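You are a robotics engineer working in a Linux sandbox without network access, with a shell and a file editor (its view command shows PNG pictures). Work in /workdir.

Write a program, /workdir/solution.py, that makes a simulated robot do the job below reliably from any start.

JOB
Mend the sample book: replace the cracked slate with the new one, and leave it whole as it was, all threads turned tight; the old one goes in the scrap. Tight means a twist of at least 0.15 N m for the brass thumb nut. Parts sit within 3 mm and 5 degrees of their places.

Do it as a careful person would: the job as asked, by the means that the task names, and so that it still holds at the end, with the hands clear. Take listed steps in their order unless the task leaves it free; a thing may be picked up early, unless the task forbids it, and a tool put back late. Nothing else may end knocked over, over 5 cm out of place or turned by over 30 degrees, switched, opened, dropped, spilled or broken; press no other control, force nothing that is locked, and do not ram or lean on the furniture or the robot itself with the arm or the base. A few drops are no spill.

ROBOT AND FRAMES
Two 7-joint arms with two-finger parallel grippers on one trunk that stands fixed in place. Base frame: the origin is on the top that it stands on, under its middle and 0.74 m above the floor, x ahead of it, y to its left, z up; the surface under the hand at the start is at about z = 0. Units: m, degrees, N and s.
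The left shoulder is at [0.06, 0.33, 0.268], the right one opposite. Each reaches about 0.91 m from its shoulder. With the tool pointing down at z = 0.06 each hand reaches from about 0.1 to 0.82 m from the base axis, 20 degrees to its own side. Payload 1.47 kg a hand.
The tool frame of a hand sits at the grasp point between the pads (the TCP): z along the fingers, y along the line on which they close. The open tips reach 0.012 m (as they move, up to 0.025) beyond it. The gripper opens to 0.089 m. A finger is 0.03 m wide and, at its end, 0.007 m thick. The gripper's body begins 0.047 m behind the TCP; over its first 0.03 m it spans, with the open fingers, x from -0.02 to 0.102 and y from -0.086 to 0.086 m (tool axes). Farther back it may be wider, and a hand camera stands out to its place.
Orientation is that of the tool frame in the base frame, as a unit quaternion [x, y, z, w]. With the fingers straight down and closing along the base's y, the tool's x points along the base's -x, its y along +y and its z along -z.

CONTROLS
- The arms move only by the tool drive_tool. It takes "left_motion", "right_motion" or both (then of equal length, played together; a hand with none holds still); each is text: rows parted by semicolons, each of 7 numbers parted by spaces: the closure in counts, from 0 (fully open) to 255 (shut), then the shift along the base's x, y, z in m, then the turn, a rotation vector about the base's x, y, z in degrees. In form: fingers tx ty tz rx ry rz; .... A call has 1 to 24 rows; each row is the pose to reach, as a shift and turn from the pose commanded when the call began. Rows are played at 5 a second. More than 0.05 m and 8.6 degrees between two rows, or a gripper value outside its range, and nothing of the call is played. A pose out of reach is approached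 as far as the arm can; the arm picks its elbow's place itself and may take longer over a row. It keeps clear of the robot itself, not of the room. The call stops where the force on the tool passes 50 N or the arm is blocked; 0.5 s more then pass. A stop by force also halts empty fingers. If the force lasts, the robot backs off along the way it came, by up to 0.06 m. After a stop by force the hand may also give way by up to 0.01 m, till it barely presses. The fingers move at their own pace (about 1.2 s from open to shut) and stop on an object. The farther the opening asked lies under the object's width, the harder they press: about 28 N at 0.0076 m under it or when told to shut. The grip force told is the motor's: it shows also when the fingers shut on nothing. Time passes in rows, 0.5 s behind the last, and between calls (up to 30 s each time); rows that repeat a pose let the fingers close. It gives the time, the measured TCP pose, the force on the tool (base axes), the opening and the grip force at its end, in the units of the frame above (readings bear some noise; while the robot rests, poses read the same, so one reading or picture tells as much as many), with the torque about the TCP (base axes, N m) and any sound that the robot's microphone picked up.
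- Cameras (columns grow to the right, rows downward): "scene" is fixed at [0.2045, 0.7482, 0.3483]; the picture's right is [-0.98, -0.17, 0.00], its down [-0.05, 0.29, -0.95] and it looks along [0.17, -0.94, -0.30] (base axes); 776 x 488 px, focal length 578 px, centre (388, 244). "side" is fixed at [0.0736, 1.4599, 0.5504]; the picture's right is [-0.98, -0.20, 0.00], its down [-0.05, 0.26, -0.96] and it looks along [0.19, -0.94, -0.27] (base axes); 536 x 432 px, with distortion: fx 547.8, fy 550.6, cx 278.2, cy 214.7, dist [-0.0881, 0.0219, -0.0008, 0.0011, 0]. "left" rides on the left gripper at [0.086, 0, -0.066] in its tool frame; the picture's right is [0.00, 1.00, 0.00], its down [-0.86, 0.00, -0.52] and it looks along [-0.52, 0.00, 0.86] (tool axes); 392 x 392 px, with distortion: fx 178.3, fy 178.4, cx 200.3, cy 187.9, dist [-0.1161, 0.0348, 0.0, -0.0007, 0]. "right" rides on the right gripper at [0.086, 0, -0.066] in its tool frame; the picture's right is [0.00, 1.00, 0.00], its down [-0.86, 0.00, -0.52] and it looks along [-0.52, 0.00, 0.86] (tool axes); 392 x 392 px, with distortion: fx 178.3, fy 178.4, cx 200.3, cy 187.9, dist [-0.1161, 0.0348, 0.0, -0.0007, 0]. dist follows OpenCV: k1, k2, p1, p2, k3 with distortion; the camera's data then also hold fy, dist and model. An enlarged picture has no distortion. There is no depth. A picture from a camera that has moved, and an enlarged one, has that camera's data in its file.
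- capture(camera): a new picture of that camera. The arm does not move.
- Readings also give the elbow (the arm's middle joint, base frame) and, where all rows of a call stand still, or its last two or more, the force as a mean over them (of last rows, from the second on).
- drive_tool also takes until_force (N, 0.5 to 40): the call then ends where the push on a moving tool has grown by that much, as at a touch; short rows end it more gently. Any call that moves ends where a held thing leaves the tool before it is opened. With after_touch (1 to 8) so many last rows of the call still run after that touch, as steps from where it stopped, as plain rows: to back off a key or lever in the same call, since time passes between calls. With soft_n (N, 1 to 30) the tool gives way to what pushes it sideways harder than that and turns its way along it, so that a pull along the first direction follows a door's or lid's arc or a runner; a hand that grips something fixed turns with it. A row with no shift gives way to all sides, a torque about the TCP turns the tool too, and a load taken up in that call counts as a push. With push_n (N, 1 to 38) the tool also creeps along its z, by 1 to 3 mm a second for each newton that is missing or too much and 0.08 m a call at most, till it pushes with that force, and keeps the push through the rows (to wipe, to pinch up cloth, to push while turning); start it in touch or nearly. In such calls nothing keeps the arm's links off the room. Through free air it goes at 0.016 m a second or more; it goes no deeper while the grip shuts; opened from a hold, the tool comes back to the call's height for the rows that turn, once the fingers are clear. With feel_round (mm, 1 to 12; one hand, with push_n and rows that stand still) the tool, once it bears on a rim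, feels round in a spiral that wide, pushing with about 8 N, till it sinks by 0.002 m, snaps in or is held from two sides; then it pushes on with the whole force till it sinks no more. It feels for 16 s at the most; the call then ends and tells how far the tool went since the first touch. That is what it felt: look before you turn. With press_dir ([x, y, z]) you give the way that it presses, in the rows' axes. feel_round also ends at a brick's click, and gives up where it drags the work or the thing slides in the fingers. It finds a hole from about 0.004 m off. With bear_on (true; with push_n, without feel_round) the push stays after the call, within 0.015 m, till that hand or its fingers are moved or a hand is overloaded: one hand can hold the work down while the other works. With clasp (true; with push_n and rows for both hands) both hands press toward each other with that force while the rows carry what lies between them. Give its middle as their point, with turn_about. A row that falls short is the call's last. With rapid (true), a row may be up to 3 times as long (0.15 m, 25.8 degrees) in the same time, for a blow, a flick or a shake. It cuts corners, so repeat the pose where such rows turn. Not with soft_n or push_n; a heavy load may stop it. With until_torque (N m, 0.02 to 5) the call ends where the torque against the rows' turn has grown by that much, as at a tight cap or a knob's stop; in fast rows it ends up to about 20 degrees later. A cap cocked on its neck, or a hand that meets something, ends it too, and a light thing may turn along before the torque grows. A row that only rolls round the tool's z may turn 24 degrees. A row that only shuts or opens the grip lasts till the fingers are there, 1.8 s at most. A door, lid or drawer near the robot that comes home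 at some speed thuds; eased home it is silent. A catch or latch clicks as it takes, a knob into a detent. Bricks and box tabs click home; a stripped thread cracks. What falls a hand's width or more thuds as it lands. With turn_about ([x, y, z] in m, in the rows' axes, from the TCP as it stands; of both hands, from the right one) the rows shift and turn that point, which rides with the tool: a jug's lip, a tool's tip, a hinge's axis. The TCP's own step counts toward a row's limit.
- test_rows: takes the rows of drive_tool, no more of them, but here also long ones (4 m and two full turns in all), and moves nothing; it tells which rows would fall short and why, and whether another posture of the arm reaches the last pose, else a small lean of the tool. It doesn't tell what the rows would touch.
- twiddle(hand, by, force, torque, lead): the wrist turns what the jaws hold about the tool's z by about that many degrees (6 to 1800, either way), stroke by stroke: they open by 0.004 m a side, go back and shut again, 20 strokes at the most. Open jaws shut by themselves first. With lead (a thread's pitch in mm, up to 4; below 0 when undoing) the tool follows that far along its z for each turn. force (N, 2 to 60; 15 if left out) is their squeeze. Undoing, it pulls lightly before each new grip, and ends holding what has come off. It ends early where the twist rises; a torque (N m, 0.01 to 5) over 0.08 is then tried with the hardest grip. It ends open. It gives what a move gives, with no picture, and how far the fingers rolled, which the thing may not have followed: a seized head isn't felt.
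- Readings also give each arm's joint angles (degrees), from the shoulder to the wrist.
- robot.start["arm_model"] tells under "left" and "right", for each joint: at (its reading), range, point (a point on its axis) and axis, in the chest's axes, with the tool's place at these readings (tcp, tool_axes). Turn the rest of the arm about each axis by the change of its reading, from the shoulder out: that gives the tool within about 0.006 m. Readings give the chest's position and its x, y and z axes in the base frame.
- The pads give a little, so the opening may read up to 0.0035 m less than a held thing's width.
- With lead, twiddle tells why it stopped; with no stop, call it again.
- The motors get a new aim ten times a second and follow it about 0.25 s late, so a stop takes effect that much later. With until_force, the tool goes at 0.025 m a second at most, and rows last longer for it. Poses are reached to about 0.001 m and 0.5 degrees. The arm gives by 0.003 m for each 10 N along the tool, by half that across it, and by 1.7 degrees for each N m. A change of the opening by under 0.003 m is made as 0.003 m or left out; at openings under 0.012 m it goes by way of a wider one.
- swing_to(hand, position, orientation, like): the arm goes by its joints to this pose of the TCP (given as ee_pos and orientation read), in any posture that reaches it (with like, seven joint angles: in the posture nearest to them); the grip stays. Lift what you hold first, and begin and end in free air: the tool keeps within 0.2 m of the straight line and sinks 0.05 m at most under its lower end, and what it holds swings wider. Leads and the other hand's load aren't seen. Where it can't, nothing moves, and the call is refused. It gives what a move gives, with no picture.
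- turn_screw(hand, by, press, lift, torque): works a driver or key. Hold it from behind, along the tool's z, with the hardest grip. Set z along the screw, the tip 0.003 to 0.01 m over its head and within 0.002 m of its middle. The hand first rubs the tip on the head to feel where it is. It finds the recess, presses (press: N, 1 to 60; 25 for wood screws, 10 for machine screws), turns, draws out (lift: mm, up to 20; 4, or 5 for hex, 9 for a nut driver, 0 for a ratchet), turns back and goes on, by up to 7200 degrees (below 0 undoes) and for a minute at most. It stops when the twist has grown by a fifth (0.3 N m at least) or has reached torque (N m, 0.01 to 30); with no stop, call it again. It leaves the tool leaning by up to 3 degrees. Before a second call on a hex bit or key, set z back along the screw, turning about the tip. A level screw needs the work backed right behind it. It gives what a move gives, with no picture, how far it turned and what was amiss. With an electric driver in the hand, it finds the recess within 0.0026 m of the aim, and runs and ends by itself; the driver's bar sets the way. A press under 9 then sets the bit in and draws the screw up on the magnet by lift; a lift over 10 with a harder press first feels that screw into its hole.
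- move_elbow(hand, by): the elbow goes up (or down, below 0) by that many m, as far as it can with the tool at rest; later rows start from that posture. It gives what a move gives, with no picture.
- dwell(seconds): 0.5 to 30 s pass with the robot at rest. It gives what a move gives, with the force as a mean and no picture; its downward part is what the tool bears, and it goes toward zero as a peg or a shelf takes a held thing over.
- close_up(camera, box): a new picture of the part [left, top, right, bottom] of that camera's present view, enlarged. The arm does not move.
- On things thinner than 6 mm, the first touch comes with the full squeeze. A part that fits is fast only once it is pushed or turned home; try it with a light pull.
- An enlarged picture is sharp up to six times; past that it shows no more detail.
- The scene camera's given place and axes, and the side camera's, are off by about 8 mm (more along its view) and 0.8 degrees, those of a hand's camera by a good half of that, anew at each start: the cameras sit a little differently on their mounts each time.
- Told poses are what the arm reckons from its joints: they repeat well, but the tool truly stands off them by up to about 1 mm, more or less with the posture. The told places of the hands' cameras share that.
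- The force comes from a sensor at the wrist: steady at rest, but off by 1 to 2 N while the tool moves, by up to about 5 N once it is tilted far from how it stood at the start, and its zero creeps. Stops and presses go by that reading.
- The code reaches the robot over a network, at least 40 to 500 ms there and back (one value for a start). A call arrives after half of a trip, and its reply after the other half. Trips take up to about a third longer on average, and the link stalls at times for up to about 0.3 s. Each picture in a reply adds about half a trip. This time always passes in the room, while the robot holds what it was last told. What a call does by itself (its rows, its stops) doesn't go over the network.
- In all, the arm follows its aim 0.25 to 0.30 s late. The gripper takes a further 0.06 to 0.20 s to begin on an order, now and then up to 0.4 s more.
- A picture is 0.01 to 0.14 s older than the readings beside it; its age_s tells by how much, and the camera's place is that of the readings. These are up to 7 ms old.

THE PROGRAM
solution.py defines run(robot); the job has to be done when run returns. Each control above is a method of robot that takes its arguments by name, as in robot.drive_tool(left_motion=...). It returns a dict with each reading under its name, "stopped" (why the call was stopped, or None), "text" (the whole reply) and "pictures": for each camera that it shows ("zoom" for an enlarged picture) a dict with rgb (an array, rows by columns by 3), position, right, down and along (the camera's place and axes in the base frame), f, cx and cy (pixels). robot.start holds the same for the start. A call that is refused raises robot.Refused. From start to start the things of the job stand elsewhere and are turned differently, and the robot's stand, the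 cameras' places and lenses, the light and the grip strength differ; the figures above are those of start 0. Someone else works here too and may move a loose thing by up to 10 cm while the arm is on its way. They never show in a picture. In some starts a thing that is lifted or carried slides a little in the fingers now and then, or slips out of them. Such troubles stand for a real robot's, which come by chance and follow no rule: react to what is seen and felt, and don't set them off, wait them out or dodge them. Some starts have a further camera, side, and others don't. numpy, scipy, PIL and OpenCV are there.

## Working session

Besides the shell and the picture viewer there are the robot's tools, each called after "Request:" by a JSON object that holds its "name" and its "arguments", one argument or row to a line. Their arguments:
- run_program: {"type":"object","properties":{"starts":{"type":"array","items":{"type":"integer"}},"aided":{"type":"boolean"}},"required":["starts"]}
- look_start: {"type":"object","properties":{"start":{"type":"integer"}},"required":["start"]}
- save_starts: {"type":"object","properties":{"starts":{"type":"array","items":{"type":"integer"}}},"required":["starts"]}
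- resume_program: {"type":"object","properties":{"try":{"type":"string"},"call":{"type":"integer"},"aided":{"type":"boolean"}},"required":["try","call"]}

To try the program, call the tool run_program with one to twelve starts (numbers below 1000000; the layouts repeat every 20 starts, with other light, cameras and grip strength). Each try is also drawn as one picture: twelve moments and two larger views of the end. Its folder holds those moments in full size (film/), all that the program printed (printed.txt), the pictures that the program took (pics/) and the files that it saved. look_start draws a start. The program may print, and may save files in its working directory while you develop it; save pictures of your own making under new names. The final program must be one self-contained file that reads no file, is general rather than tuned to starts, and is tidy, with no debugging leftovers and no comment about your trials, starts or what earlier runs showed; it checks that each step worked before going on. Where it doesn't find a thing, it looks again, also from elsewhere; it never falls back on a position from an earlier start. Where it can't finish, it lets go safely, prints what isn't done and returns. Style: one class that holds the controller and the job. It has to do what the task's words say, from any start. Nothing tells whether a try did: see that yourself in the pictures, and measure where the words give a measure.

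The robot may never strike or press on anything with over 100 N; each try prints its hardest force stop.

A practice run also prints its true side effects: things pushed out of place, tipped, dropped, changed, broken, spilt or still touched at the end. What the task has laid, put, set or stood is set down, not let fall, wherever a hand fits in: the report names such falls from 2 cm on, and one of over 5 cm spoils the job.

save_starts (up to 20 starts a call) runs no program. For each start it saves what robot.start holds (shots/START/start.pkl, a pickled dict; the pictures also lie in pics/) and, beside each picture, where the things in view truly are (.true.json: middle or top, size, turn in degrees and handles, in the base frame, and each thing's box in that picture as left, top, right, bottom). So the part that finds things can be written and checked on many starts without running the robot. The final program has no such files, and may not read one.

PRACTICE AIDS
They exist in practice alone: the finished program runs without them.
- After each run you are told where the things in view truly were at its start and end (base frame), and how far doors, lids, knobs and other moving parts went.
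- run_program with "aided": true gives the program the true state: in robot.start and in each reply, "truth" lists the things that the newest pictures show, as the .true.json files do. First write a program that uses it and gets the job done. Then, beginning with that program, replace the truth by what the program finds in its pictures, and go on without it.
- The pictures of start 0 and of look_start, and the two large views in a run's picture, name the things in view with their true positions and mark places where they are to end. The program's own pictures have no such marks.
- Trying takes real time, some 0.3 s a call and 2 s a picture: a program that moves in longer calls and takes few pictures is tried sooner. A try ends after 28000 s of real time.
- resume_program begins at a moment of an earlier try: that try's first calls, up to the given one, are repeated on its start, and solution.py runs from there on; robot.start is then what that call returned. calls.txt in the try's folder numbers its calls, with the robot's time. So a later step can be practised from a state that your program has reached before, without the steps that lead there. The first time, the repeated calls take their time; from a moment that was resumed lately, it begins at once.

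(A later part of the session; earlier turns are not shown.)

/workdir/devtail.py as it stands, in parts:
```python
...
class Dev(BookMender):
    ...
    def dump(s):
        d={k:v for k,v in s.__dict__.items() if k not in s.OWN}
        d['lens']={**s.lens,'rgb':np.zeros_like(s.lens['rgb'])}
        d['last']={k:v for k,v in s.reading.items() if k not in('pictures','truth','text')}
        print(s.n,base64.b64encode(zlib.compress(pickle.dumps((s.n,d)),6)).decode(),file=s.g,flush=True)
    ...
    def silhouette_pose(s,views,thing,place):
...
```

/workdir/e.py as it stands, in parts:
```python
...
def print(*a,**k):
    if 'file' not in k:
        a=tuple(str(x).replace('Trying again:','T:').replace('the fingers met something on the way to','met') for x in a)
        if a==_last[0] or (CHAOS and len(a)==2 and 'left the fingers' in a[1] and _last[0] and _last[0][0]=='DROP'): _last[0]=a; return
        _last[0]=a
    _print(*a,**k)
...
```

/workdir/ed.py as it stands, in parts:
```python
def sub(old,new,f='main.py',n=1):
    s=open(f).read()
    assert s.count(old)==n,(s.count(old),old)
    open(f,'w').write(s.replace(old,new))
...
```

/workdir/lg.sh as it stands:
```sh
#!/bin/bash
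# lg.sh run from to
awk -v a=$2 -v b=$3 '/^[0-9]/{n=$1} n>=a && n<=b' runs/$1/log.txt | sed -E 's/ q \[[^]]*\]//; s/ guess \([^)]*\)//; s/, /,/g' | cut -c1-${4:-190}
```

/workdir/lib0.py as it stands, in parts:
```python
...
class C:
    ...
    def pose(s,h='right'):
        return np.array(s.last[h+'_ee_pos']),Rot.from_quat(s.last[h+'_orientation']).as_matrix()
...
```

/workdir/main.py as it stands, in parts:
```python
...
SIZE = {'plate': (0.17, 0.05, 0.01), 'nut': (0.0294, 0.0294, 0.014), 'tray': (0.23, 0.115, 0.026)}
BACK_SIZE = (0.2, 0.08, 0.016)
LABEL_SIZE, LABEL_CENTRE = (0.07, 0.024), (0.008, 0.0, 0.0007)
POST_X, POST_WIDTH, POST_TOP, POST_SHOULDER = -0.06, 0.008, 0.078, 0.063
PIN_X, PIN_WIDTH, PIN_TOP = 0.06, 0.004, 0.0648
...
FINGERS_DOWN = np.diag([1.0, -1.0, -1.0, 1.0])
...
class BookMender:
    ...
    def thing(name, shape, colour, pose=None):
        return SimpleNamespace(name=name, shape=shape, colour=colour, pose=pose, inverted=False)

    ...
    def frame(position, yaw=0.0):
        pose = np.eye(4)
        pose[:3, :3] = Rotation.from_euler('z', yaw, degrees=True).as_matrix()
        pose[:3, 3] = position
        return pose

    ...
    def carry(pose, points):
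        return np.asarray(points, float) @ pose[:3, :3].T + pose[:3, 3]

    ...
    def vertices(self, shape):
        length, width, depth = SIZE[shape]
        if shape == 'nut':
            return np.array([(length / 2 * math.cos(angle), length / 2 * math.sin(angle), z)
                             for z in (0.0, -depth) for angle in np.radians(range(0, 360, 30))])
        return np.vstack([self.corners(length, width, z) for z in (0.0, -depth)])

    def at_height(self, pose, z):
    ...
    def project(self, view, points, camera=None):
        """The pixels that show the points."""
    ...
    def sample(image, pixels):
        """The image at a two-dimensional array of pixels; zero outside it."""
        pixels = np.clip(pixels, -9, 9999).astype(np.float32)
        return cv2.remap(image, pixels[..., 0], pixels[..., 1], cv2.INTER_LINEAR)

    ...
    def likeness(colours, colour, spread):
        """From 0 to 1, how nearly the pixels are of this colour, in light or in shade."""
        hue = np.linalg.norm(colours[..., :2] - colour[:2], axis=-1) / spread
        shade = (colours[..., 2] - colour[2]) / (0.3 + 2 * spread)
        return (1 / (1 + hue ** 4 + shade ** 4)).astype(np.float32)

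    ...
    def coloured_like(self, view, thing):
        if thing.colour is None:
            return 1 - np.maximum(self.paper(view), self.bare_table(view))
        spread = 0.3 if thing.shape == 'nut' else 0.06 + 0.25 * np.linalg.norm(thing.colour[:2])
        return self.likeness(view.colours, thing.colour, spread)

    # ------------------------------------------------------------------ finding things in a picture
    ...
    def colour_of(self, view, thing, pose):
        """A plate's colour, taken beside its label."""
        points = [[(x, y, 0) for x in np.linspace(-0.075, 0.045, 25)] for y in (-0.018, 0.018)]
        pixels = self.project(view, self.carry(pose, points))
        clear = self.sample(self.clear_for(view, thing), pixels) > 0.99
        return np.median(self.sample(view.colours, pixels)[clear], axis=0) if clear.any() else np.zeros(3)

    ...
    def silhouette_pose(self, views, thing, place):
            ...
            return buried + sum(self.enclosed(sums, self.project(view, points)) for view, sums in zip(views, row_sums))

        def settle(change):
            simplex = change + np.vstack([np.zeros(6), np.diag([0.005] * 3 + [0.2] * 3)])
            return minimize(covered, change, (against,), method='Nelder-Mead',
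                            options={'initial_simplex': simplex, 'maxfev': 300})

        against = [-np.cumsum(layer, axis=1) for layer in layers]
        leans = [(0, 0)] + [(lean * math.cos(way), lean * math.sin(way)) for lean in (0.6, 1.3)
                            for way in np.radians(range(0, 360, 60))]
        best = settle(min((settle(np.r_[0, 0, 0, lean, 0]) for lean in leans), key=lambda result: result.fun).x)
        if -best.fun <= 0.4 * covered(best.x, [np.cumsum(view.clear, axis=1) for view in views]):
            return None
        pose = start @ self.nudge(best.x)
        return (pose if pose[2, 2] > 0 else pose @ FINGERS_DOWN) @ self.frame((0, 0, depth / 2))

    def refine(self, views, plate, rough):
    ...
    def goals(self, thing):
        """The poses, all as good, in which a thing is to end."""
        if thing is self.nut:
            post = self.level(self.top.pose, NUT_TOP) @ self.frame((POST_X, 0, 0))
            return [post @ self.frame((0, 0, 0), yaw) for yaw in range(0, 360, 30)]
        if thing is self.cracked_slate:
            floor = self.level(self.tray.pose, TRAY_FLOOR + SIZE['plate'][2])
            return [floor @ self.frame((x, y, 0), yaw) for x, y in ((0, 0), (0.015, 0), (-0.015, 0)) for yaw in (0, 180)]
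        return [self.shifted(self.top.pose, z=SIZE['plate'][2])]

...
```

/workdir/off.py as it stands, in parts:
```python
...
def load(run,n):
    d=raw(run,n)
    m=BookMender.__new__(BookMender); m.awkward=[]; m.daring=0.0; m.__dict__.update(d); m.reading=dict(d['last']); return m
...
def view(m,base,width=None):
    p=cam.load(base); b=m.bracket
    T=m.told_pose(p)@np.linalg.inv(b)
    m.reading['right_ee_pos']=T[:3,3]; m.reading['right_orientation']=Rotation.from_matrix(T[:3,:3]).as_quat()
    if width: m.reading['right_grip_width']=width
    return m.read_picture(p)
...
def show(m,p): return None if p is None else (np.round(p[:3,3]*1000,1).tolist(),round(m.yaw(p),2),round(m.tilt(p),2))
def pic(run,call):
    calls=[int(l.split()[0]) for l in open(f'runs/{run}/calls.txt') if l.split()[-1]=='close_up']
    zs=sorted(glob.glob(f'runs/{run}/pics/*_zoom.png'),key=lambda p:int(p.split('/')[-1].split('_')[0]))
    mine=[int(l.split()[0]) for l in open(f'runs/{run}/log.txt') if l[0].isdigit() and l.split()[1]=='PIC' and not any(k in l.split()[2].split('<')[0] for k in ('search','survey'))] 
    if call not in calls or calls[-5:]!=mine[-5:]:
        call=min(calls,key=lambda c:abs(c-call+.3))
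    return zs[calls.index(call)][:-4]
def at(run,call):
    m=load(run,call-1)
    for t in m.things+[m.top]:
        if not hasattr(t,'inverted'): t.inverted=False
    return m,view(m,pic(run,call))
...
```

View /workdir/v/a.png

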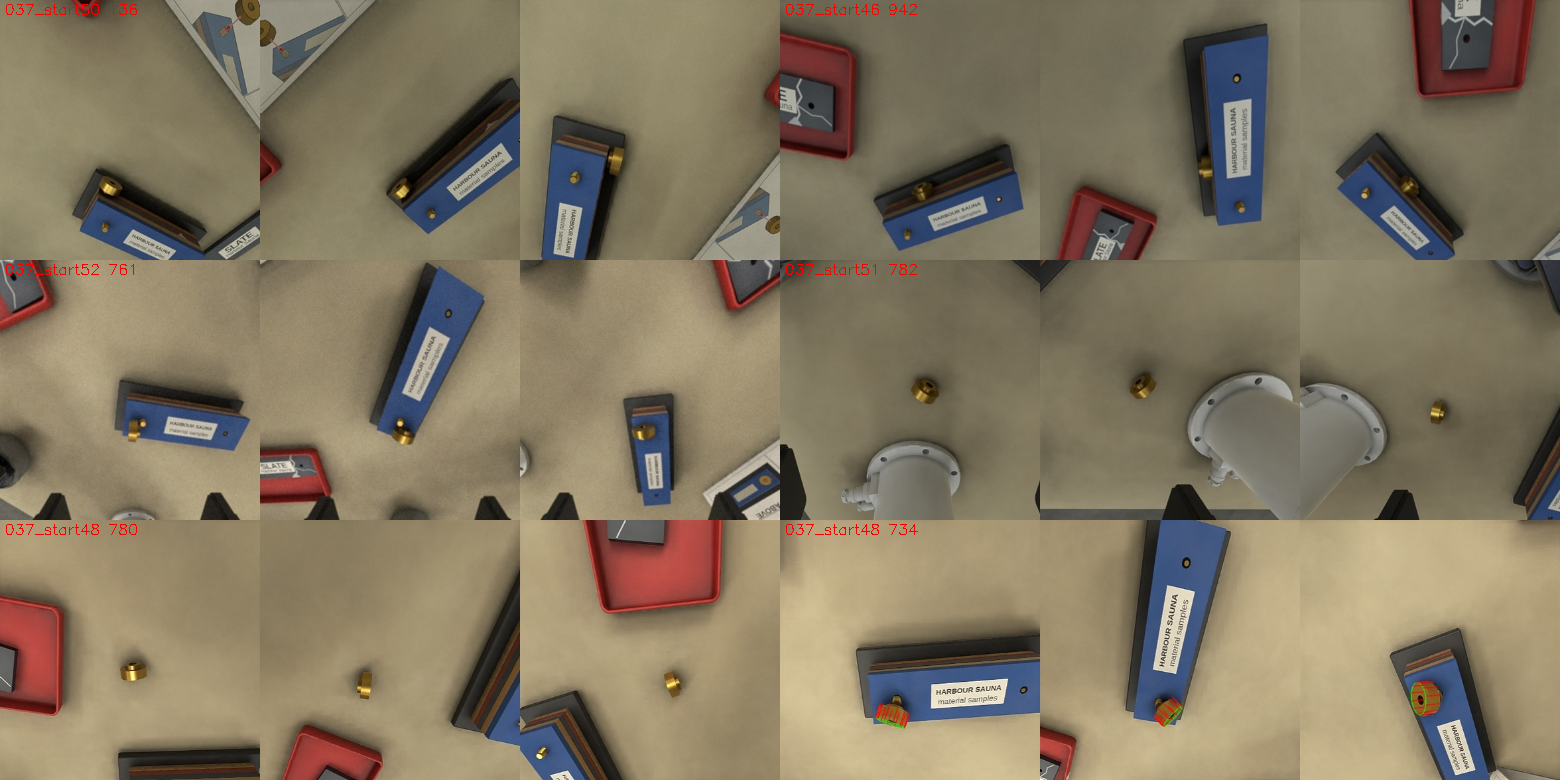

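```bash
cd /workdir && cat > t13.py <<'E'
# dataset of examine triples for the nut
from off import *
import re,os
D=[]
for run in sorted(glob.glob('runs/0[23]*')):
    r=run[5:]
    if not os.path.exists(run+'/log.txt') or not os.path.exists(run+'/states.txt'): continue
    L=open(run+'/log.txt').read().split('\n')
    if not L[0].startswith('1 '): continue
    pics=[];seen={};zoom=[]
    for l in L:
        if l[:1].isdigit():
            n=int(l.split()[0])
            if l.split()[1]=='PIC' and l.split()[2].startswith('examine'): pics.append(n)
        m=re.match(r'   SILHOUETTE thumb nut (.*) truth (\[.*\]) (\S+) (\S+)',l)
        if m:
            key=(m[2],m[4]); seen[key]=seen.get(key,0)+1
            if seen[key]<=2: D.append((r,pics[-3:],eval(m[2]),float(m[3]),float(m[4]),m[1]))
out=[]
for r,p,c,yaw,tilt,res in D:
    try:
        vs=[at(r,k) for k in p]
    except Exception as e:
        print(r,p,'ERR',e); continue
    m=vs[-1][0]; px=[m.project(v,np.array(c,float)) for _,v in vs]
    inside=[bool((x>0).all() and (x<392).all()) for x in px]
    print(r,p,c,tilt,res[:40],inside)
    out.append((r,p,c,yaw,tilt,m,[v for _,v in vs],inside))
pickle.dump(out,open('v/nuts.pkl','wb'))
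E
python3 t13.py; for r in runs/0[23]*; do grep -h -A1 "fit.*thumb nut" $r/log.txt 2>/dev/null | grep "in hand"; done | awk '{print $3,$4,$5,$6}' | tr -d '(' | awk '$1=="True"{x=$2<0?-$2:$2; h[int(x)]++} $1!="True"{f++} END{for(k in h)print k,h[k]; print "failed",f}' | sort -n
```

```text
031_start21 [1851, 1854, 1855] [0.468, 0.05, 0.076] 23.0 (468.3 52.5 79.3 y161.18 t-33.58,21.24)  [True, True, True]
031_start24 [113, 115, 118] [0.011, -0.102, 0.007] 0.0 (12.4 -101.9 9.9 y62.43 t11.67,0.92) 12 [True, True, False]
034_start33 [858, 861, 862] [0.342, -0.114, 0.077] 40.0 None None [True, True, True]
034_start33 [870, 873, 874] [0.342, -0.114, 0.077] 40.0 None None [True, True, True]
037_start43 [109, 111, 114] [0.07, -0.123, 0.007] 0.0 None None [False, False, False]
037_start46 [893, 896, 900] [0.273, -0.224, 0.076] 24.0 (272.4 -225.3 76.7 y-135.34 t-41.07,3.57 [True, True, True]
037_start46 [935, 938, 941] [0.317, -0.207, 0.03] 89.0 None None [True, True, True]
037_start46 [946, 949, 953] [0.317, -0.207, 0.03] 89.0 None None [True, True, True]
037_start48 [135, 137, 140] [0.131, 0.07, 0.007] 0.0 None None [False, False, False]
037_start48 [726, 729, 733] [0.292, -0.124, 0.079] 51.0 (290.1 -124.3 78.6 y71.83 t43.22,-26.19) [True, True, True]
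037_start48 [748, 751, 755] [0.292, -0.124, 0.079] 52.0 (290.5 -124.0 78.5 y20.76 t51.30,-0.92)  [True, True, True]
037_start48 [775, 777, 780] [0.401, 0.004, 0.014] 90.0 None None [True, True, True]
037_start48 [784, 787, 790] [0.401, 0.004, 0.014] 90.0 (400.1 3.0 14.2 y-12.12 t55.87,11.28) 84 [True, True, True]
037_start50 [129, 132, 136] [0.305, -0.158, 0.03] 90.0 None None [True, True, True]
037_start50 [140, 143, 147] [0.305, -0.158, 0.03] 90.0 None None [True, True, True]
037_start50 [309, 312, 316] [0.326, -0.157, 0.014] 90.0 (326.2 -157.4 14.7 y-85.31 t27.06,50.34) [True, True, True]
037_start50 [806, 809, 813] [0.304, -0.183, 0.03] 90.0 None None [True, True, True]
037_start50 [818, 821, 825] [0.304, -0.183, 0.03] 90.0 None None [True, True, True]
037_start51 [768, 770, 773] [0.109, -0.19, 0.014] 90.0 (97.0 -200.9 15.0 y88.58 t32.05,-29.88)  [True, True, True]
037_start51 [775, 778, 782] [0.109, -0.19, 0.014] 90.0 None None [True, True, True]
037_start52 [753, 756, 760] [0.251, -0.097, 0.08] 90.0 None None [True, True, True]
037_start52 [765, 768, 772] [0.251, -0.097, 0.08] 90.0 None None [True, True, True]
0 66
failed 3
1 23
2 3
```

```bash
cd /workdir && cat > t14.py <<'E'
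from off import *
D=pickle.load(open('v/nuts.pkl','rb'))
rows=[]
for i in (0,2,5,6,9,11,13,16,19,20):
    r,p,c,yaw,tilt,m,vs,ins=D[i]; row=[]
    for v in vs:
        x,y=np.int32(m.project(v,np.array(c,float))); H=36
        def crop(a): return cv2.resize(np.pad(a,((H,H),(H,H))+((0,0),)*(a.ndim-2))[y:y+2*H,x:x+2*H],(130,130),interpolation=cv2.INTER_NEAREST)
        g=lambda a:np.uint8(np.clip(np.dstack([a]*3)*255,0,255))
        C=v.colours
        row+= [crop(np.uint8(v.rgb[...,::-1])),crop(g(-C[...,1])),crop(g(C[...,0]*2)),crop(g(m.coloured_like(v,m.nut)))]
    rows.append(np.hstack(row))
cv2.imwrite('v/a.png',np.vstack(rows))
E
python3 t14.py
```

```text
(no output)
```

View /workdir/v/a.png

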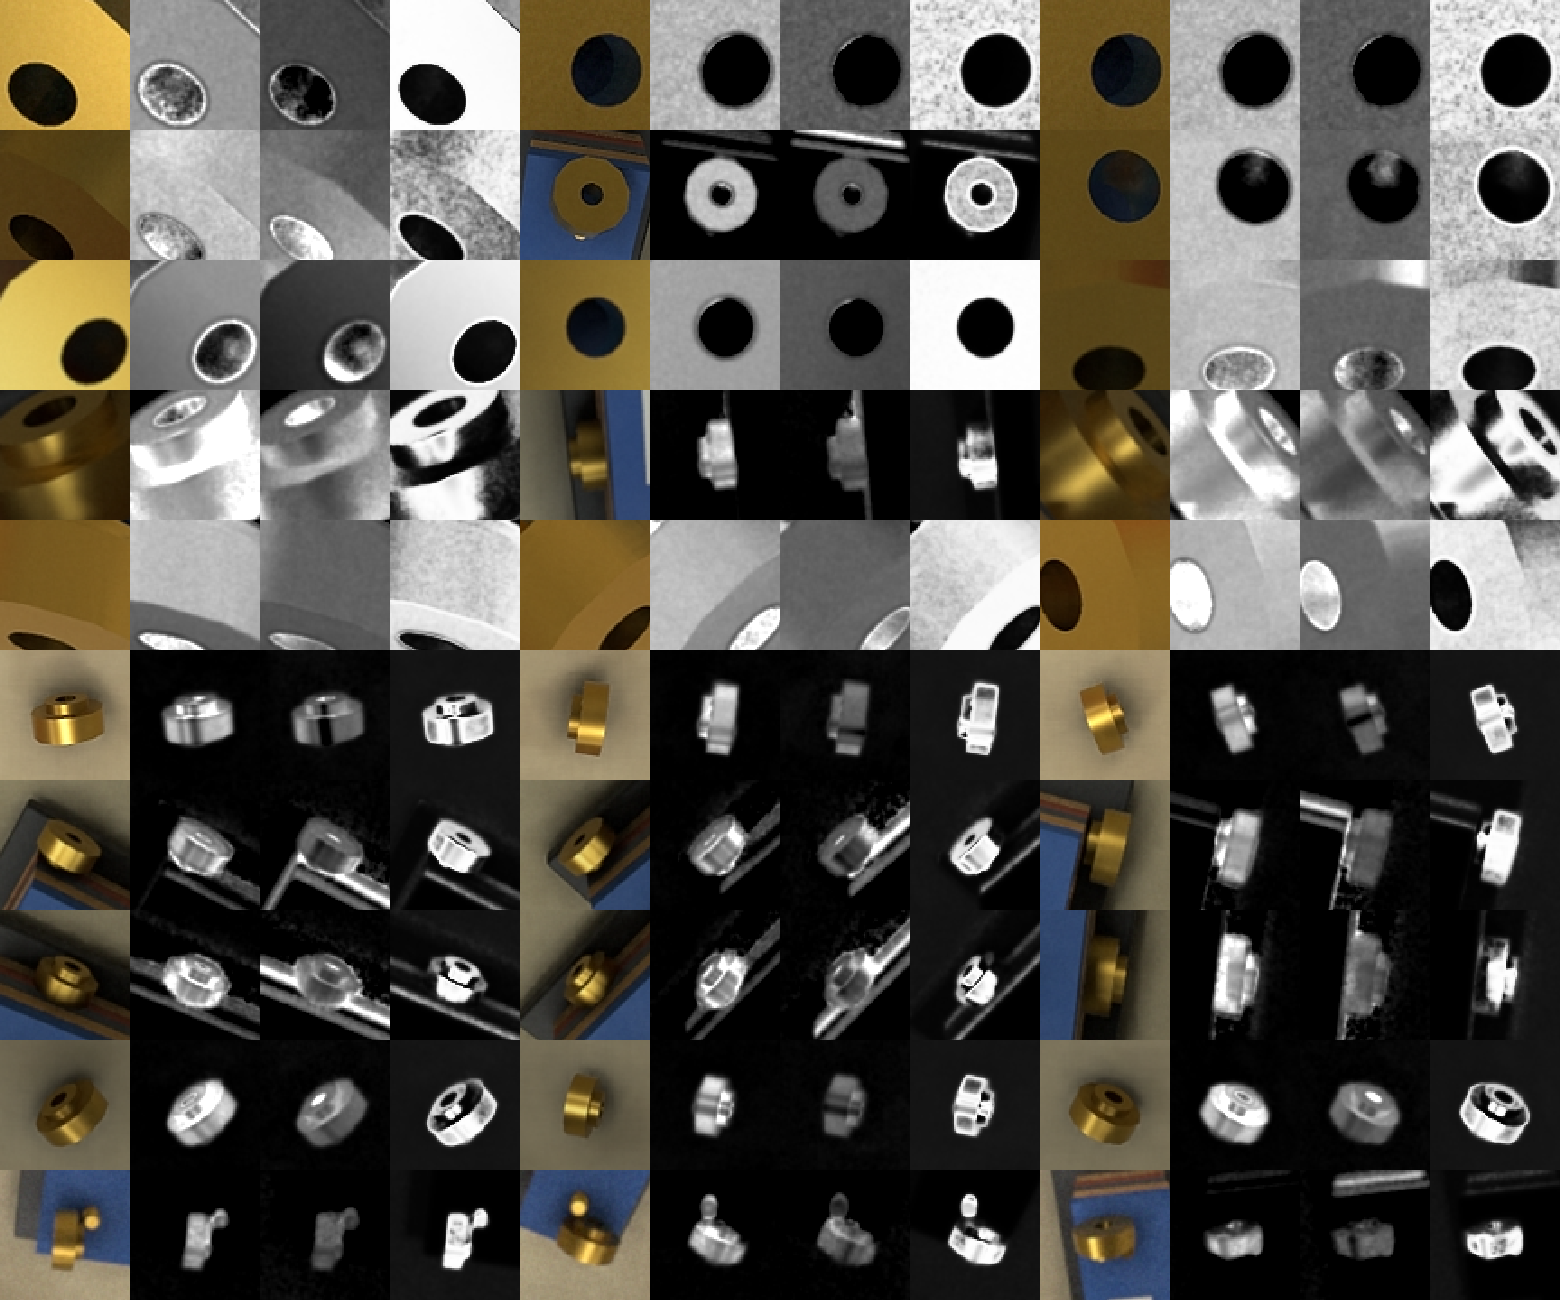

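```bash
cd /workdir && python3 - <<'E'
s=open('off.py').read()
a=s.index('def pic(run,call):'); b=s.index('def at(run,call)')
s=s[:a]+'''def pic(run,call):
    mine=[int(l.split()[0]) for l in open(f'runs/{run}/log.txt') if l[0].isdigit() and l.split()[1]=='PIC']
    kinds=[l.split()[-1] for l in open(f'runs/{run}/calls.txt') if l.split()[-1] in('close_up','capture')]
    k=len(kinds)-len(mine)+mine.index(call); assert kinds[k]=='close_up'
    zs=sorted(glob.glob(f'runs/{run}/pics/*_zoom.png'),key=lambda p:int(p.split('/')[-1].split('_')[0]))
    return zs[len(zs)-kinds[k:].count('close_up')][:-4]
'''+s[b:]
open('off.py','w').write(s)
E
python3 t13.py | wc -l; ./lg.sh 037_start52 742 753 150 | grep -v "fit "; echo; ./lg.sh 037_start48 734 746 150 | grep -v "fit "; ./lg.sh 037_start48 756 772 150 | grep -v "fit "
```

```text
22
742 PIC confirm<examine
   NOTE thumb nut (250.3 -98.6 85.7 y0.00 t0.00,0.00) moved 2.5 truth [0.248,-0.096,0.075] -174.0 21
   GRIP thumb nut (0,'(0.0 0.0 13.5 y45.00 t0.00,0.00)',0.044)
   GRIP thumb nut (0,'(0.0 0.0 13.5 y45.00 t0.00,0.00)',0.044)
743 1373s travel<lower_open_hand (249.8 -99.0 139.3 y45.03 t-0.34,-0.39) F [0.0,-0.4,0.5] M [0.04,-0.02,0.02] w88.8 
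744 1374s set_opening<lower_open_hand (249.9 -99.0 139.3 y45.03 t-0.34,-0.39) F [0.1,-0.3,0.5] M [-0.02,0.0,0.01] w44.0 
745 1375s lower_open_hand<pick (249.8 -98.9 123.9 y45.03 t-0.38,-0.28) F [-0.3,-0.5,0.4] M [0.05,-0.05,0.01] w44.0 
746 1377s lower_open_hand<pick (249.7 -99.1 99.4 y45.03 t-0.23,-0.34) F [0.0,-0.4,0.6] M [0.04,-0.02,0.02] w44.0 
747 1378s set_opening<close_on (250.2 -97.9 102.5 y45.18 t0.04,-0.11) F [-0.7,-0.5,4.0] M [-0.02,-0.07,0.02] w14.0 
   RECOVER None
748 1380s set_opening<recover (250.1 -98.1 102.5 y45.18 t-0.21,-0.09) F [-0.1,-0.2,0.5] M [0.01,-0.04,0.02] w43.5 
749 1381s rise<recover (249.7 -98.9 140.2 y45.18 t-0.11,-0.04) F [-0.1,-0.3,0.2] M [0.03,-0.03,0.01] w43.5 
750 PIC confirm<locate
751 1384s set_opening<search (249.6 -98.8 139.7 y45.18 t-0.21,-0.09) F [0.0,-0.2,0.3] M [0.01,-0.02,0.01] w88.8 
752 1386s travel<examine (249.6 -98.9 219.8 y50.82 t-0.15,0.05) F [0.2,-0.2,0.3] M [0.0,0.01,0.01] w88.8 
753 PIC examine<search

734 PIC confirm<examine
   SILHOUETTE thumb nut (290.1 -124.3 78.6 y71.83 t43.22,-26.19) 62 truth [0.292,-0.124,0.079] 55.0 51
   NOTE thumb nut (284.3 -126.3 81.9 y71.83 t43.22,-26.19) moved 13.2 truth [0.292,-0.124,0.079] 55.0 51
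   GRIP thumb nut (0,'(15.5 -9.4 2.7 y-31.21 t-50.54,-0.00)',0.044)
   GRIP thumb nut (0,'(15.5 -9.4 2.7 y-31.21 t-50.54,-0.00)',0.044)
735 1348s travel<lower_open_hand (289.9 -124.5 139.7 y20.04 t0.00,0.00) F [-0.9,-0.6,0.4] M [0.08,-0.12,-0.01] w88.6 {'stops so far': '1,the hardest a
736 1349s set_opening<lower_open_hand (289.9 -124.5 139.7 y20.04 t0.00,0.00) F [-0.8,-0.6,0.2] M [0.08,-0.11,0.0] w43.9 {'stops so far': '1,the hardes
737 1350s lower_open_hand<pick (290.2 -124.1 123.9 y20.04 t-0.11,-0.02) F [-0.3,-0.4,0.3] M [0.05,-0.04,-0.01] w43.9 {'stops so far': '1,the hardest a
738 1352s lower_open_hand<pick (289.8 -123.9 99.1 y20.04 t0.00,0.00) F [-0.5,-0.2,0.0] M [0.02,-0.07,-0.01] w43.9 {'stops so far': '1,the hardest at 5
739 1353s set_opening<close_on (289.7 -123.9 99.0 y20.04 t0.00,0.00) F [-0.5,-0.3,0.3] M [0.02,-0.05,-0.01] w27.7 {'stops so far': '1,the hardest at 5
740 1354s pick<step (289.4 -124.2 100.7 y20.04 t0.00,0.00) F [-0.2,-0.3,-0.4] M [0.04,-0.03,0.0] w27.7 {'stops so far': '1,the hardest at 50 N'}
741 1356s lift<lift (289.8 -123.4 127.1 y20.04 t0.11,0.02) F [-0.9,-0.6,0.1] M [0.09,-0.12,-0.01] w0.0 {'stopped': 'stopped in row 6 (right hand): the
   RECOVER None
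742 1358s set_opening<recover (289.8 -123.3 127.0 y20.04 t0.00,0.00) F [-0.9,-0.7,0.2] M [0.1,-0.11,0.0] w43.9 {'stops so far': '1,the hardest at 50 N
743 1359s rise<recover (289.7 -123.8 140.2 y20.04 t0.11,0.02) F [-0.5,-0.7,0.1] M [0.1,-0.07,-0.01] w43.9 {'stops so far': '1,the hardest at 50 N'}
744 1360s travel<locate (284.7 -125.8 140.0 y45.13 t0.15,-0.06) F [-0.5,-0.8,0.4] M [0.11,-0.07,-0.01] w43.9 {'stops so far': '1,the hardest at 50 N'}
745 PIC confirm<locate
746 1363s set_opening<search (284.7 -125.8 139.9 y45.03 t0.15,-0.06) F [-0.5,-0.8,0.3] M [0.12,-0.05,-0.01] w88.9 {'stops so far': '1,the hardest at 5
756 PIC confirm<examine
   SILHOUETTE thumb nut (290.5 -124.0 78.5 y20.76 t51.30,-0.92) 64 truth [0.292,-0.124,0.079] 55.0 52
   NOTE thumb nut (284.5 -126.0 81.6 y20.76 t51.30,-0.92) moved 0.2 truth [0.292,-0.124,0.079] 55.0 52
   GRIP thumb nut (0,'(18.4 -0.3 2.1 y-1.03 t-51.30,-0.00)',0.044)
   GRIP thumb nut (0,'(18.4 -0.3 2.1 y-1.03 t-51.30,-0.00)',0.044)
757 1384s travel<lower_open_hand (290.7 -123.4 140.3 y18.53 t-0.24,0.08) F [-0.3,-0.9,0.9] M [0.14,-0.04,-0.01] w88.9 {'stops so far': '1,the hardest 
758 1385s set_opening<lower_open_hand (290.6 -123.4 140.1 y18.64 t-0.24,0.08) F [-0.4,-0.9,0.9] M [0.12,-0.04,-0.01] w43.9 {'stops so far': '1,the har
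759 1386s lower_open_hand<pick (290.3 -123.8 123.7 y18.64 t-0.24,0.08) F [-0.2,-0.6,0.7] M [0.1,-0.03,-0.01] w43.9 {'stops so far': '1,the hardest at 
760 1388s lower_open_hand<pick (290.6 -124.2 99.3 y18.53 t-0.24,0.08) F [-0.3,-0.5,0.5] M [0.07,-0.03,-0.01] w43.9 {'stops so far': '1,the hardest at 
761 1390s set_opening<close_on (290.6 -124.2 99.2 y18.53 t-0.24,0.08) F [-0.3,-0.5,0.5] M [0.08,-0.02,-0.01] w27.7 {'stops so far': '1,the hardest at 
762 1391s pick<step (290.7 -124.1 101.0 y18.53 t-0.24,0.08) F [-0.2,-0.4,-0.2] M [0.06,-0.02,-0.01] w27.7 {'stops so far': '1,the hardest at 50 N'}
763 1392s lift<lift (290.8 -123.9 126.9 y18.53 t-0.24,0.08) F [-0.3,-0.5,-0.5] M [0.07,-0.05,-0.01] w27.7 {'stops so far': '1,the hardest at 50 N'}
   SPOT thumb nut (390.0 -10.0 14.0 y52.09 t0.00,0.00)
764 1395s travel<tip_down (390.2 -9.9 115.4 y50.05 t-0.10,-0.05) F [-0.3,-0.6,-0.4] M [0.08,-0.05,-0.01] w27.7 {'stops so far': '1,the hardest at 50 N
765 1397s tip_down<lay_aside (390.9 -10.1 114.8 y49.97 t40.62,0.01) F [0.9,0.1,-0.5] M [-0.02,0.1,0.04] w27.7 {'stops so far': '1,the hardest at 50 N'
766 1399s tip_down<lay_aside (389.8 -9.7 55.0 y50.11 t40.44,0.06) F [0.2,0.3,-0.6] M [-0.04,0.02,-0.02] w27.7 {'stops so far': '1,the hardest at 50 N'
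767 1403s tip_down<lay_aside (390.2 -9.9 28.5 y50.05 t40.41,0.04) F [0.4,-0.1,0.9] M [-0.03,0.12,0.05] w27.7 {'stopped': "stopped in row 17 (right han
768 1404s set_opening<let_go (390.2 -9.8 28.5 y50.05 t40.41,0.04) F [0.8,0.0,0.3] M [-0.04,0.11,0.05] w43.9 {'stops so far': '1,the hardest at 50 N'}
769 1405s let_go<tip_down (378.7 -23.7 46.5 y50.05 t40.41,0.04) F [0.4,0.2,0.3] M [-0.04,0.06,0.01] w43.9 {'stops so far': '1,the hardest at 50 N'}
770 1407s rise<let_go (378.5 -24.1 139.8 y50.02 t40.34,-0.00) F [0.4,0.1,0.2] M [-0.02,0.05,0.01] w43.9 {'stops so far': '1,the hardest at 50 N'}
771 1409s travel<locate (395.3 -3.4 139.9 y45.03 t0.00,0.00) F [-0.5,-0.7,0.0] M [0.09,-0.06,-0.01] w43.9 {'stops so far': '1,the hardest at 50 N'}
772 PIC confirm<locate
```

```bash
cd /workdir && cat ed.py | head -30; cat > e.py <<'E'
from ed import *
sub("""BACK_SIZE = (0.2, 0.08, 0.016)
""","""BACK_SIZE = (0.2, 0.08, 0.016)
NUT_RINGS = ((0.0147, 0.0), (0.0147, -0.01), (0.008, -0.014))
""")
sub("""        length, width, depth = SIZE[shape]
        if shape == 'nut':
            return np.array([(length / 2 * math.cos(angle), length / 2 * math.sin(angle), z)
                             for z in (0.0, -depth) for angle in np.radians(range(0, 360, 30))])
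""","""        if shape == 'nut':
            return np.array([(radius * math.cos(angle), radius * math.sin(angle), z)
                             for radius, z in NUT_RINGS for angle in np.radians(range(0, 360, 30))])
        length, width, depth = SIZE[shape]
""")
sub("""        spread = 0.3 if thing.shape == 'nut' else 0.06 + 0.25 * np.linalg.norm(thing.colour[:2])
        return self.likeness(view.colours, thing.colour, spread)
""","""        if thing is self.nut:
            yellow = -view.colours[..., 1] - 0.5 * view.colours[..., 0]
            return np.clip(5 * yellow - 0.9, 0, 1)
        return self.likeness(view.colours, thing.colour, 0.06 + 0.25 * np.linalg.norm(thing.colour[:2]))
""")
E
python3 e.py; cat > t15.py <<'E'
from off import *
import sys
D=pickle.load(open('v/nuts.pkl','rb'))
rows=[]
for i,(r,p,c,yaw,tilt,m,vs,ins) in enumerate(D):
    if not all(ins): continue
    t=time.time(); pose=m.silhouette_pose(vs,m.nut,m.frame(np.array(c)+(.02,.01,0))); t=time.time()-t
    if pose is None: print(i,r,c,tilt,None)
    else: print(i,r,c,tilt,'err',((m.carry(pose,(0,0,-.007))-c)*1000).round(1),'tilt %.0f dir %.0f'%(math.degrees(math.acos(pose[2,2])),math.degrees(math.atan2(pose[1,2],pose[0,2]))),'yaw',yaw,'%.1fs'%t)
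    row=[]
    for v in vs:
        x,y=np.int32(m.project(v,np.array(c,float))); H=40; K=2
        im=cv2.resize(np.uint8(v.rgb[...,::-1]),None,fx=K,fy=K,interpolation=cv2.INTER_CUBIC)
        if pose is not None:
            q=(m.project(v,m.carry(pose,m.vertices('nut')))+.5)*K-.5
            for k,col in enumerate(((0,255,0),(0,0,255),(255,255,255))): cv2.polylines(im,[np.int32(q[12*k:12*k+12]*16)],True,col,1,cv2.LINE_AA,4)
        im=np.pad(im,((H*K,H*K),(H*K,H*K),(0,0)))[y*K:(y+2*H)*K,x*K:(x+2*H)*K].copy(); cv2.putText(im,str(i),(2,12),0,.5,(255,255,255),1); row.append(im)
    rows.append(np.hstack(row))
while len(rows)%3: rows.append(rows[0]*0)
cv2.imwrite('v/a.png',np.vstack([np.hstack(rows[i:i+3]) for i in range(0,len(rows),3)]))
E
python3 - <<'E'
import sys; sys.path.insert(0,'/workdir')
from ed import *
sub("""        leans = [(0, 0)] + [(lean * math.cos(way), lean * math.sin(way)) for lean in (0.6, 1.3)
                            for way in np.radians(range(0, 360, 60))]
""","""        leans = [(0, 0)] + [(lean * math.cos(way), lean * math.sin(way)) for way in np.radians(range(0, 360, 60))
                            for lean in (0.6, 1.3, *[2.3] * (thing is self.nut))]
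""")
sub("""        return (pose if pose[2, 2] > 0 else pose @ FINGERS_DOWN) @ self.frame((0, 0, depth / 2))
""","""        return (pose if pose[2, 2] > 0 or thing is self.nut else pose @ FINGERS_DOWN) @ self.frame((0, 0, depth / 2))
""")
E
python3 t15.py
```

```text
def sub(old,new,f='main.py',n=1):
    s=open(f).read()
    assert s.count(old)==n,(s.count(old),old)
    open(f,'w').write(s.replace(old,new))
def method(name,new,f='main.py'):
    import re
    s=open(f).read()
    m=re.search(r'(    @staticmethod\n)?    def '+name+r'\(.*?(?=\n    (def |@static|# ---)|\n\ndef )',s,re.S)
    assert m,name
    open(f,'w').write(s[:m.start()]+new.strip('\n')+'\n'+s[m.end():] if new.strip() else s[:m.start()]+s[m.end()+1:])
0 031_start21 [0.468, 0.05, 0.076] 23.0 err [1.4 1.  1.2] tilt 21 dir 113 yaw 154.0 0.9s
2 034_start33 [0.342, -0.114, 0.077] 40.0 err [0.3 0.  0.2] tilt 39 dir 92 yaw 121.0 0.9s
3 034_start33 [0.342, -0.114, 0.077] 40.0 err [ 0.6 -0.1  0.6] tilt 37 dir 98 yaw 121.0 0.8s
5 037_start46 [0.273, -0.224, 0.076] 24.0 err [-0.7 -0.2 -1.4] tilt 23 dir -57 yaw -47.0 0.7s
6 037_start46 [0.317, -0.207, 0.03] 89.0 err [ 0.1 -0.5 -0.9] tilt 87 dir -125 yaw -39.0 0.8s
7 037_start46 [0.317, -0.207, 0.03] 89.0 err [ 0.  -1.  -0.2] tilt 90 dir -131 yaw -39.0 0.7s
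9 037_start48 [0.292, -0.124, 0.079] 51.0 err [-0.5  0.  -0.9] tilt 56 dir -163 yaw 55.0 0.8s
10 037_start48 [0.292, -0.124, 0.079] 52.0 err [-0.1  0.5 -1. ] tilt 55 dir -161 yaw 55.0 0.7s
11 037_start48 [0.401, 0.004, 0.014] 90.0 err [-0.5 -0.1  0.1] tilt 87 dir -128 yaw 140.0 0.8s
12 037_start48 [0.401, 0.004, 0.014] 90.0 err [-0.7 -0.6  0.1] tilt 85 dir -130 yaw 140.0 0.8s
13 037_start50 [0.305, -0.158, 0.03] 90.0 err [-1.3 -0.5  1.3] tilt 83 dir 6 yaw -88.0 0.7s
14 037_start50 [0.305, -0.158, 0.03] 90.0 err [-1.8 -0.1  2.5] tilt 91 dir 1 yaw -88.0 0.7s
15 037_start50 [0.326, -0.157, 0.014] 90.0 err [-0.6 -0.2  3.8] tilt 91 dir -0 yaw -89.0 0.7s
16 037_start50 [0.304, -0.183, 0.03] 90.0 err [-0.3  0.3  0.6] tilt 92 dir -176 yaw -88.0 0.7s
17 037_start50 [0.304, -0.183, 0.03] 90.0 err [-0.5  0.4  1. ] tilt 93 dir -172 yaw -88.0 0.8s
18 037_start51 [0.109, -0.19, 0.014] 90.0 err [-0.5  1.1  1.2] tilt 90 dir -131 yaw -43.0 0.7s
19 037_start51 [0.109, -0.19, 0.014] 90.0 err [-1.1 -0.4 -0.2] tilt 88 dir -133 yaw -43.0 0.8s
20 037_start52 [0.251, -0.097, 0.08] 90.0 None
21 037_start52 [0.251, -0.097, 0.08] 90.0 None
```

View /workdir/v/a.png

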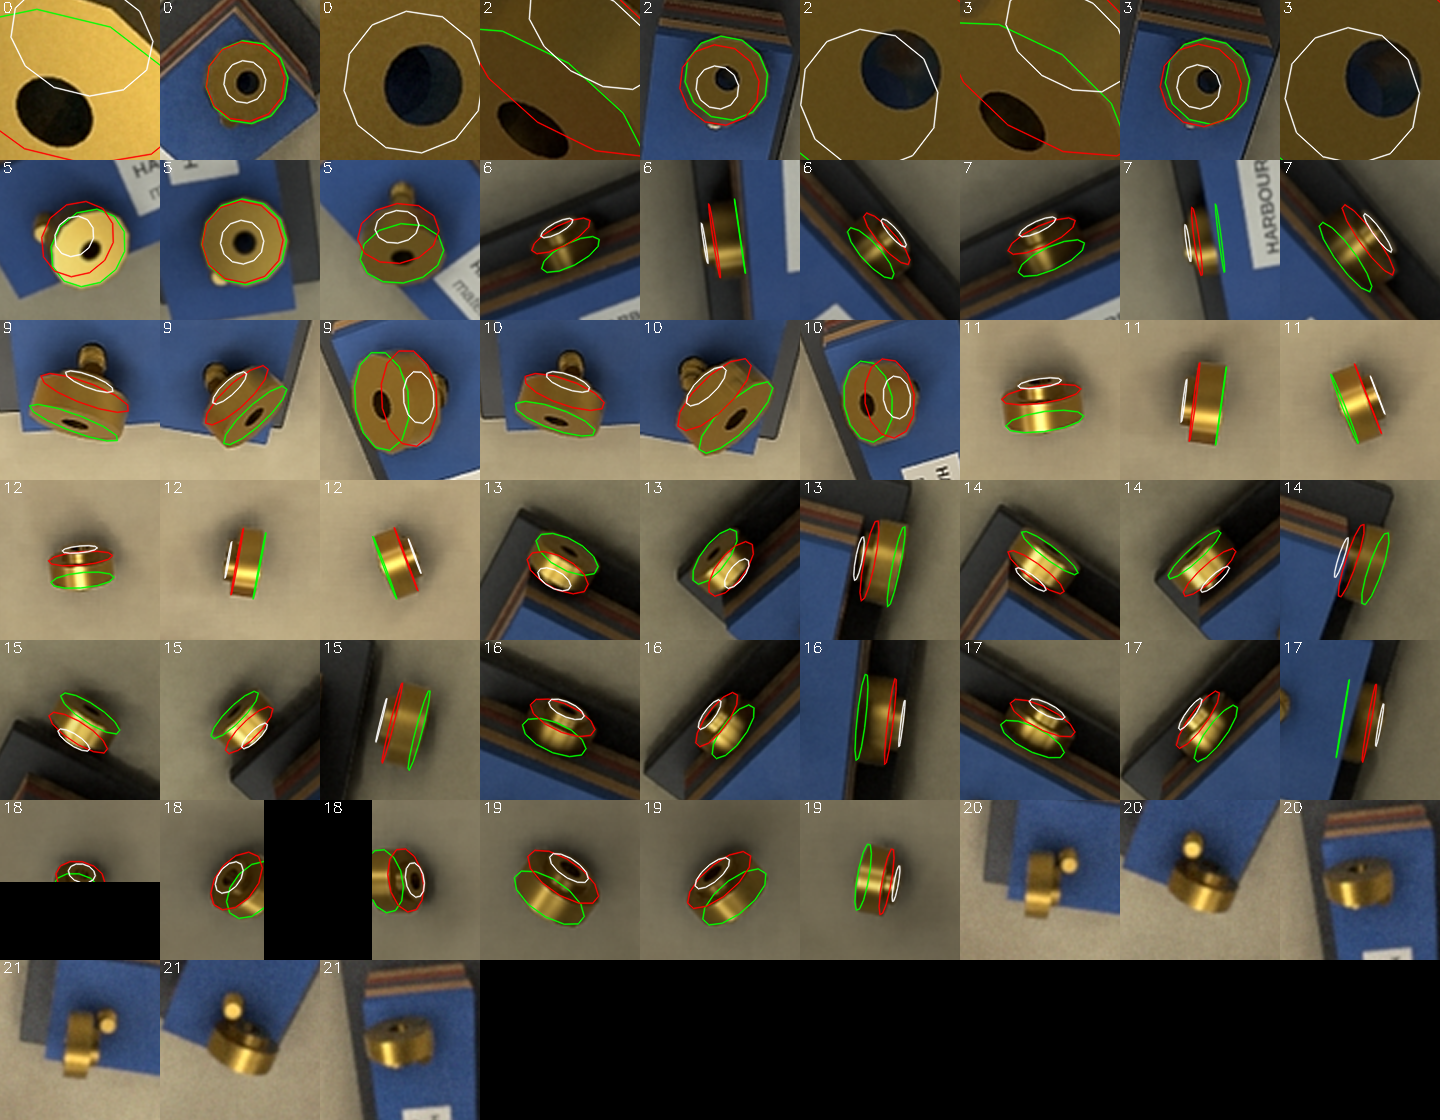

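```bash
cd /workdir && cat > t16.py <<'E'
from off import *
import re,os
D=pickle.load(open('v/nuts.pkl','rb'))
for i in (11,13,20):
    r,p,c,yaw,tilt,m,vs,ins=D[i]
    for v in vs:
        x,y=np.int32(m.project(v,np.array(c,float))); C=v.colours[y-7:y+8,x-5:x+6].reshape(-1,3)
        print(i,np.percentile(-C[:,1]-.5*C[:,0],[10,50,90]).round(2),np.median(C,0).round(2),end=' | ')
    print()
seen=set(); R=[]
for run in sorted(glob.glob('runs/0[23]*'))[::-1]:
    r=run[5:]; S=r.split('start')[1]
    if S in seen or not os.path.exists(run+'/states.txt'): continue
    L=open(run+'/log.txt').read().split('\n')
    if not L[0].startswith('1 '): continue
    o={}
    for l in L:
        if l[:1].isdigit(): n=int(l.split()[0])
        mm=re.match(r'   NOTE (thumb nut|cover|sample) \((\S+) (\S+) (\S+) y(\S+)',l)
        if mm:
            key=(mm[1],float(mm[4])<20)
            if key in o: continue
            try: m,v=at(r,n)
            except Exception as e: continue
            pose=m.frame(np.array([float(mm[k]) for k in (2,3,4)])/1e3,float(mm[5]))
            if mm[1]=='thumb nut': C=np.median(m.sample(v.colours,m.project(v,m.carry(pose,[m.vertices('nut')[:12]*.7])))[0],0)
            else: C=m.colour_of(v,m.top,pose)
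            o[key]=C
    if len(o)>=4: seen.add(S); R.append((S,o))
y=lambda C:-C[1]-.5*C[0]
for k in(('thumb nut',False),('thumb nut',True),('sample',False),('sample',True),('cover',False),('cover',True)):
    A=np.array([[*o[k],y(o[k])] for S,o in R if k in o]); print(k,len(A)); print(np.percentile(A,[0,10,50,90,100],axis=0).T.round(2).tolist())
print([(S,round(float(o[('cover',False)][1]),2),round(float(y(o[('thumb nut',False)])),2),round(float(y(o[('sample',False)])),2)) for S,o in sorted(R,key=lambda x:x[1][('cover',False)][1]) if ('sample',False) in o])
E
python3 t16.py
```

```text
11 [0.33 0.5  0.78] [ 0.13 -0.57 -0.1 ] | 11 [0.5  0.62 0.76] [ 0.18 -0.72 -0.51] | 11 [0.47 0.54 0.65] [ 0.16 -0.61 -0.03] | 
13 [0.39 0.47 0.71] [ 0.12 -0.55  0.2 ] | 13 [0.35 0.47 0.62] [ 0.13 -0.53  0.12] | 13 [0.49 0.54 0.57] [ 0.15 -0.62 -0.17] | 
20 [0.45 0.6  0.68] [ 0.18 -0.69 -0.5 ] | 20 [0.25 0.53 0.96] [ 0.17 -0.61 -0.53] | 20 [0.15 0.41 0.71] [ 0.15 -0.49 -0.75] | 
('thumb nut', False) 51
[[0.12, 0.14, 0.16, 0.17, 0.18], [-0.66, -0.63, -0.61, -0.6, -0.58], [-0.46, -0.3, -0.09, 0.14, 0.29], [0.51, 0.52, 0.53, 0.55, 0.57]]
('thumb nut', True) 51
[[-0.07, -0.02, 0.13, 0.14, 0.17], [-0.67, -0.61, -0.59, -0.33, 0.0], [-0.64, 0.07, 0.3, 0.49, 0.64], [0.0, 0.36, 0.52, 0.54, 0.59]]
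('sample', False) 50
[[0.17, 0.18, 0.2, 0.2, 0.21], [-0.27, -0.24, -0.22, -0.18, -0.17], [-0.25, -0.23, -0.18, -0.09, -0.01], [0.08, 0.09, 0.12, 0.14, 0.17]]
('sample', True) 50
[[0.17, 0.18, 0.19, 0.21, 0.22], [-0.29, -0.26, -0.22, -0.18, -0.18], [-0.37, -0.22, -0.16, -0.1, 0.02], [0.08, 0.09, 0.12, 0.16, 0.18]]
('cover', False) 51
[[-0.46, -0.44, -0.42, -0.4, -0.4], [0.63, 0.64, 0.65, 0.66, 0.67], [-0.65, -0.59, -0.52, -0.45, -0.36], [-0.45, -0.45, -0.44, -0.43, -0.43]]
('cover', True) 51
[[-0.48, -0.45, -0.43, -0.41, -0.36], [0.63, 0.65, 0.66, 0.67, 0.69], [-0.73, -0.65, -0.53, -0.46, -0.33], [-0.45, -0.45, -0.44, -0.43, -0.43]]
[('28', 0.63, 0.53, 0.09), ('48', 0.64, 0.52, 0.14), ('33', 0.64, 0.52, 0.09), ('5', 0.64, 0.51, 0.11), ('21', 0.64, 0.54, 0.14), ('0', 0.64, 0.53, 0.11), ('52', 0.64, 0.52, 0.09), ('6', 0.64, 0.54, 0.11), ('26', 0.64, 0.52, 0.08), ('8', 0.64, 0.56, 0.08), ('32', 0.65, 0.53, 0.09), ('27', 0.65, 0.52, 0.13), ('12', 0.65, 0.53, 0.08), ('22', 0.65, 0.53, 0.12), ('20', 0.65, 0.54, 0.1), ('34', 0.65, 0.54, 0.12), ('44', 0.65, 0.52, 0.12), ('13', 0.65, 0.54, 0.09), ('46', 0.65, 0.52, 0.11), ('41', 0.65, 0.53, 0.11), ('43', 0.65, 0.55, 0.13), ('1', 0.65, 0.52, 0.11), ('2', 0.65, 0.53, 0.11), ('35', 0.65, 0.52, 0.14), ('40', 0.65, 0.53, 0.12), ('11', 0.65, 0.51, 0.15), ('42', 0.65, 0.56, 0.12), ('51', 0.65, 0.53, 0.15), ('14', 0.65, 0.54, 0.11), ('3', 0.65, 0.54, 0.1), ('17', 0.65, 0.53, 0.11), ('36', 0.66, 0.52, 0.13), ('37', 0.66, 0.52, 0.13), ('9', 0.66, 0.55, 0.13), ('16', 0.66, 0.54, 0.14), ('10', 0.66, 0.55, 0.12), ('23', 0.66, 0.55, 0.11), ('30', 0.66, 0.57, 0.12), ('58', 0.66, 0.53, 0.1), ('47', 0.66, 0.53, 0.14), ('18', 0.66, 0.54, 0.1), ('24', 0.66, 0.53, 0.12), ('15', 0.66, 0.51, 0.13), ('50', 0.66, 0.55, 0.14), ('49', 0.66, 0.53, 0.12), ('4',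 0.66, 0.52, 0.13), ('29', 0.67, 0.53, 0.13), ('31', 0.67, 0.54, 0.17), ('39', 0.67, 0.55, 0.13), ('19', 0.67, 0.57, 0.14)]
```

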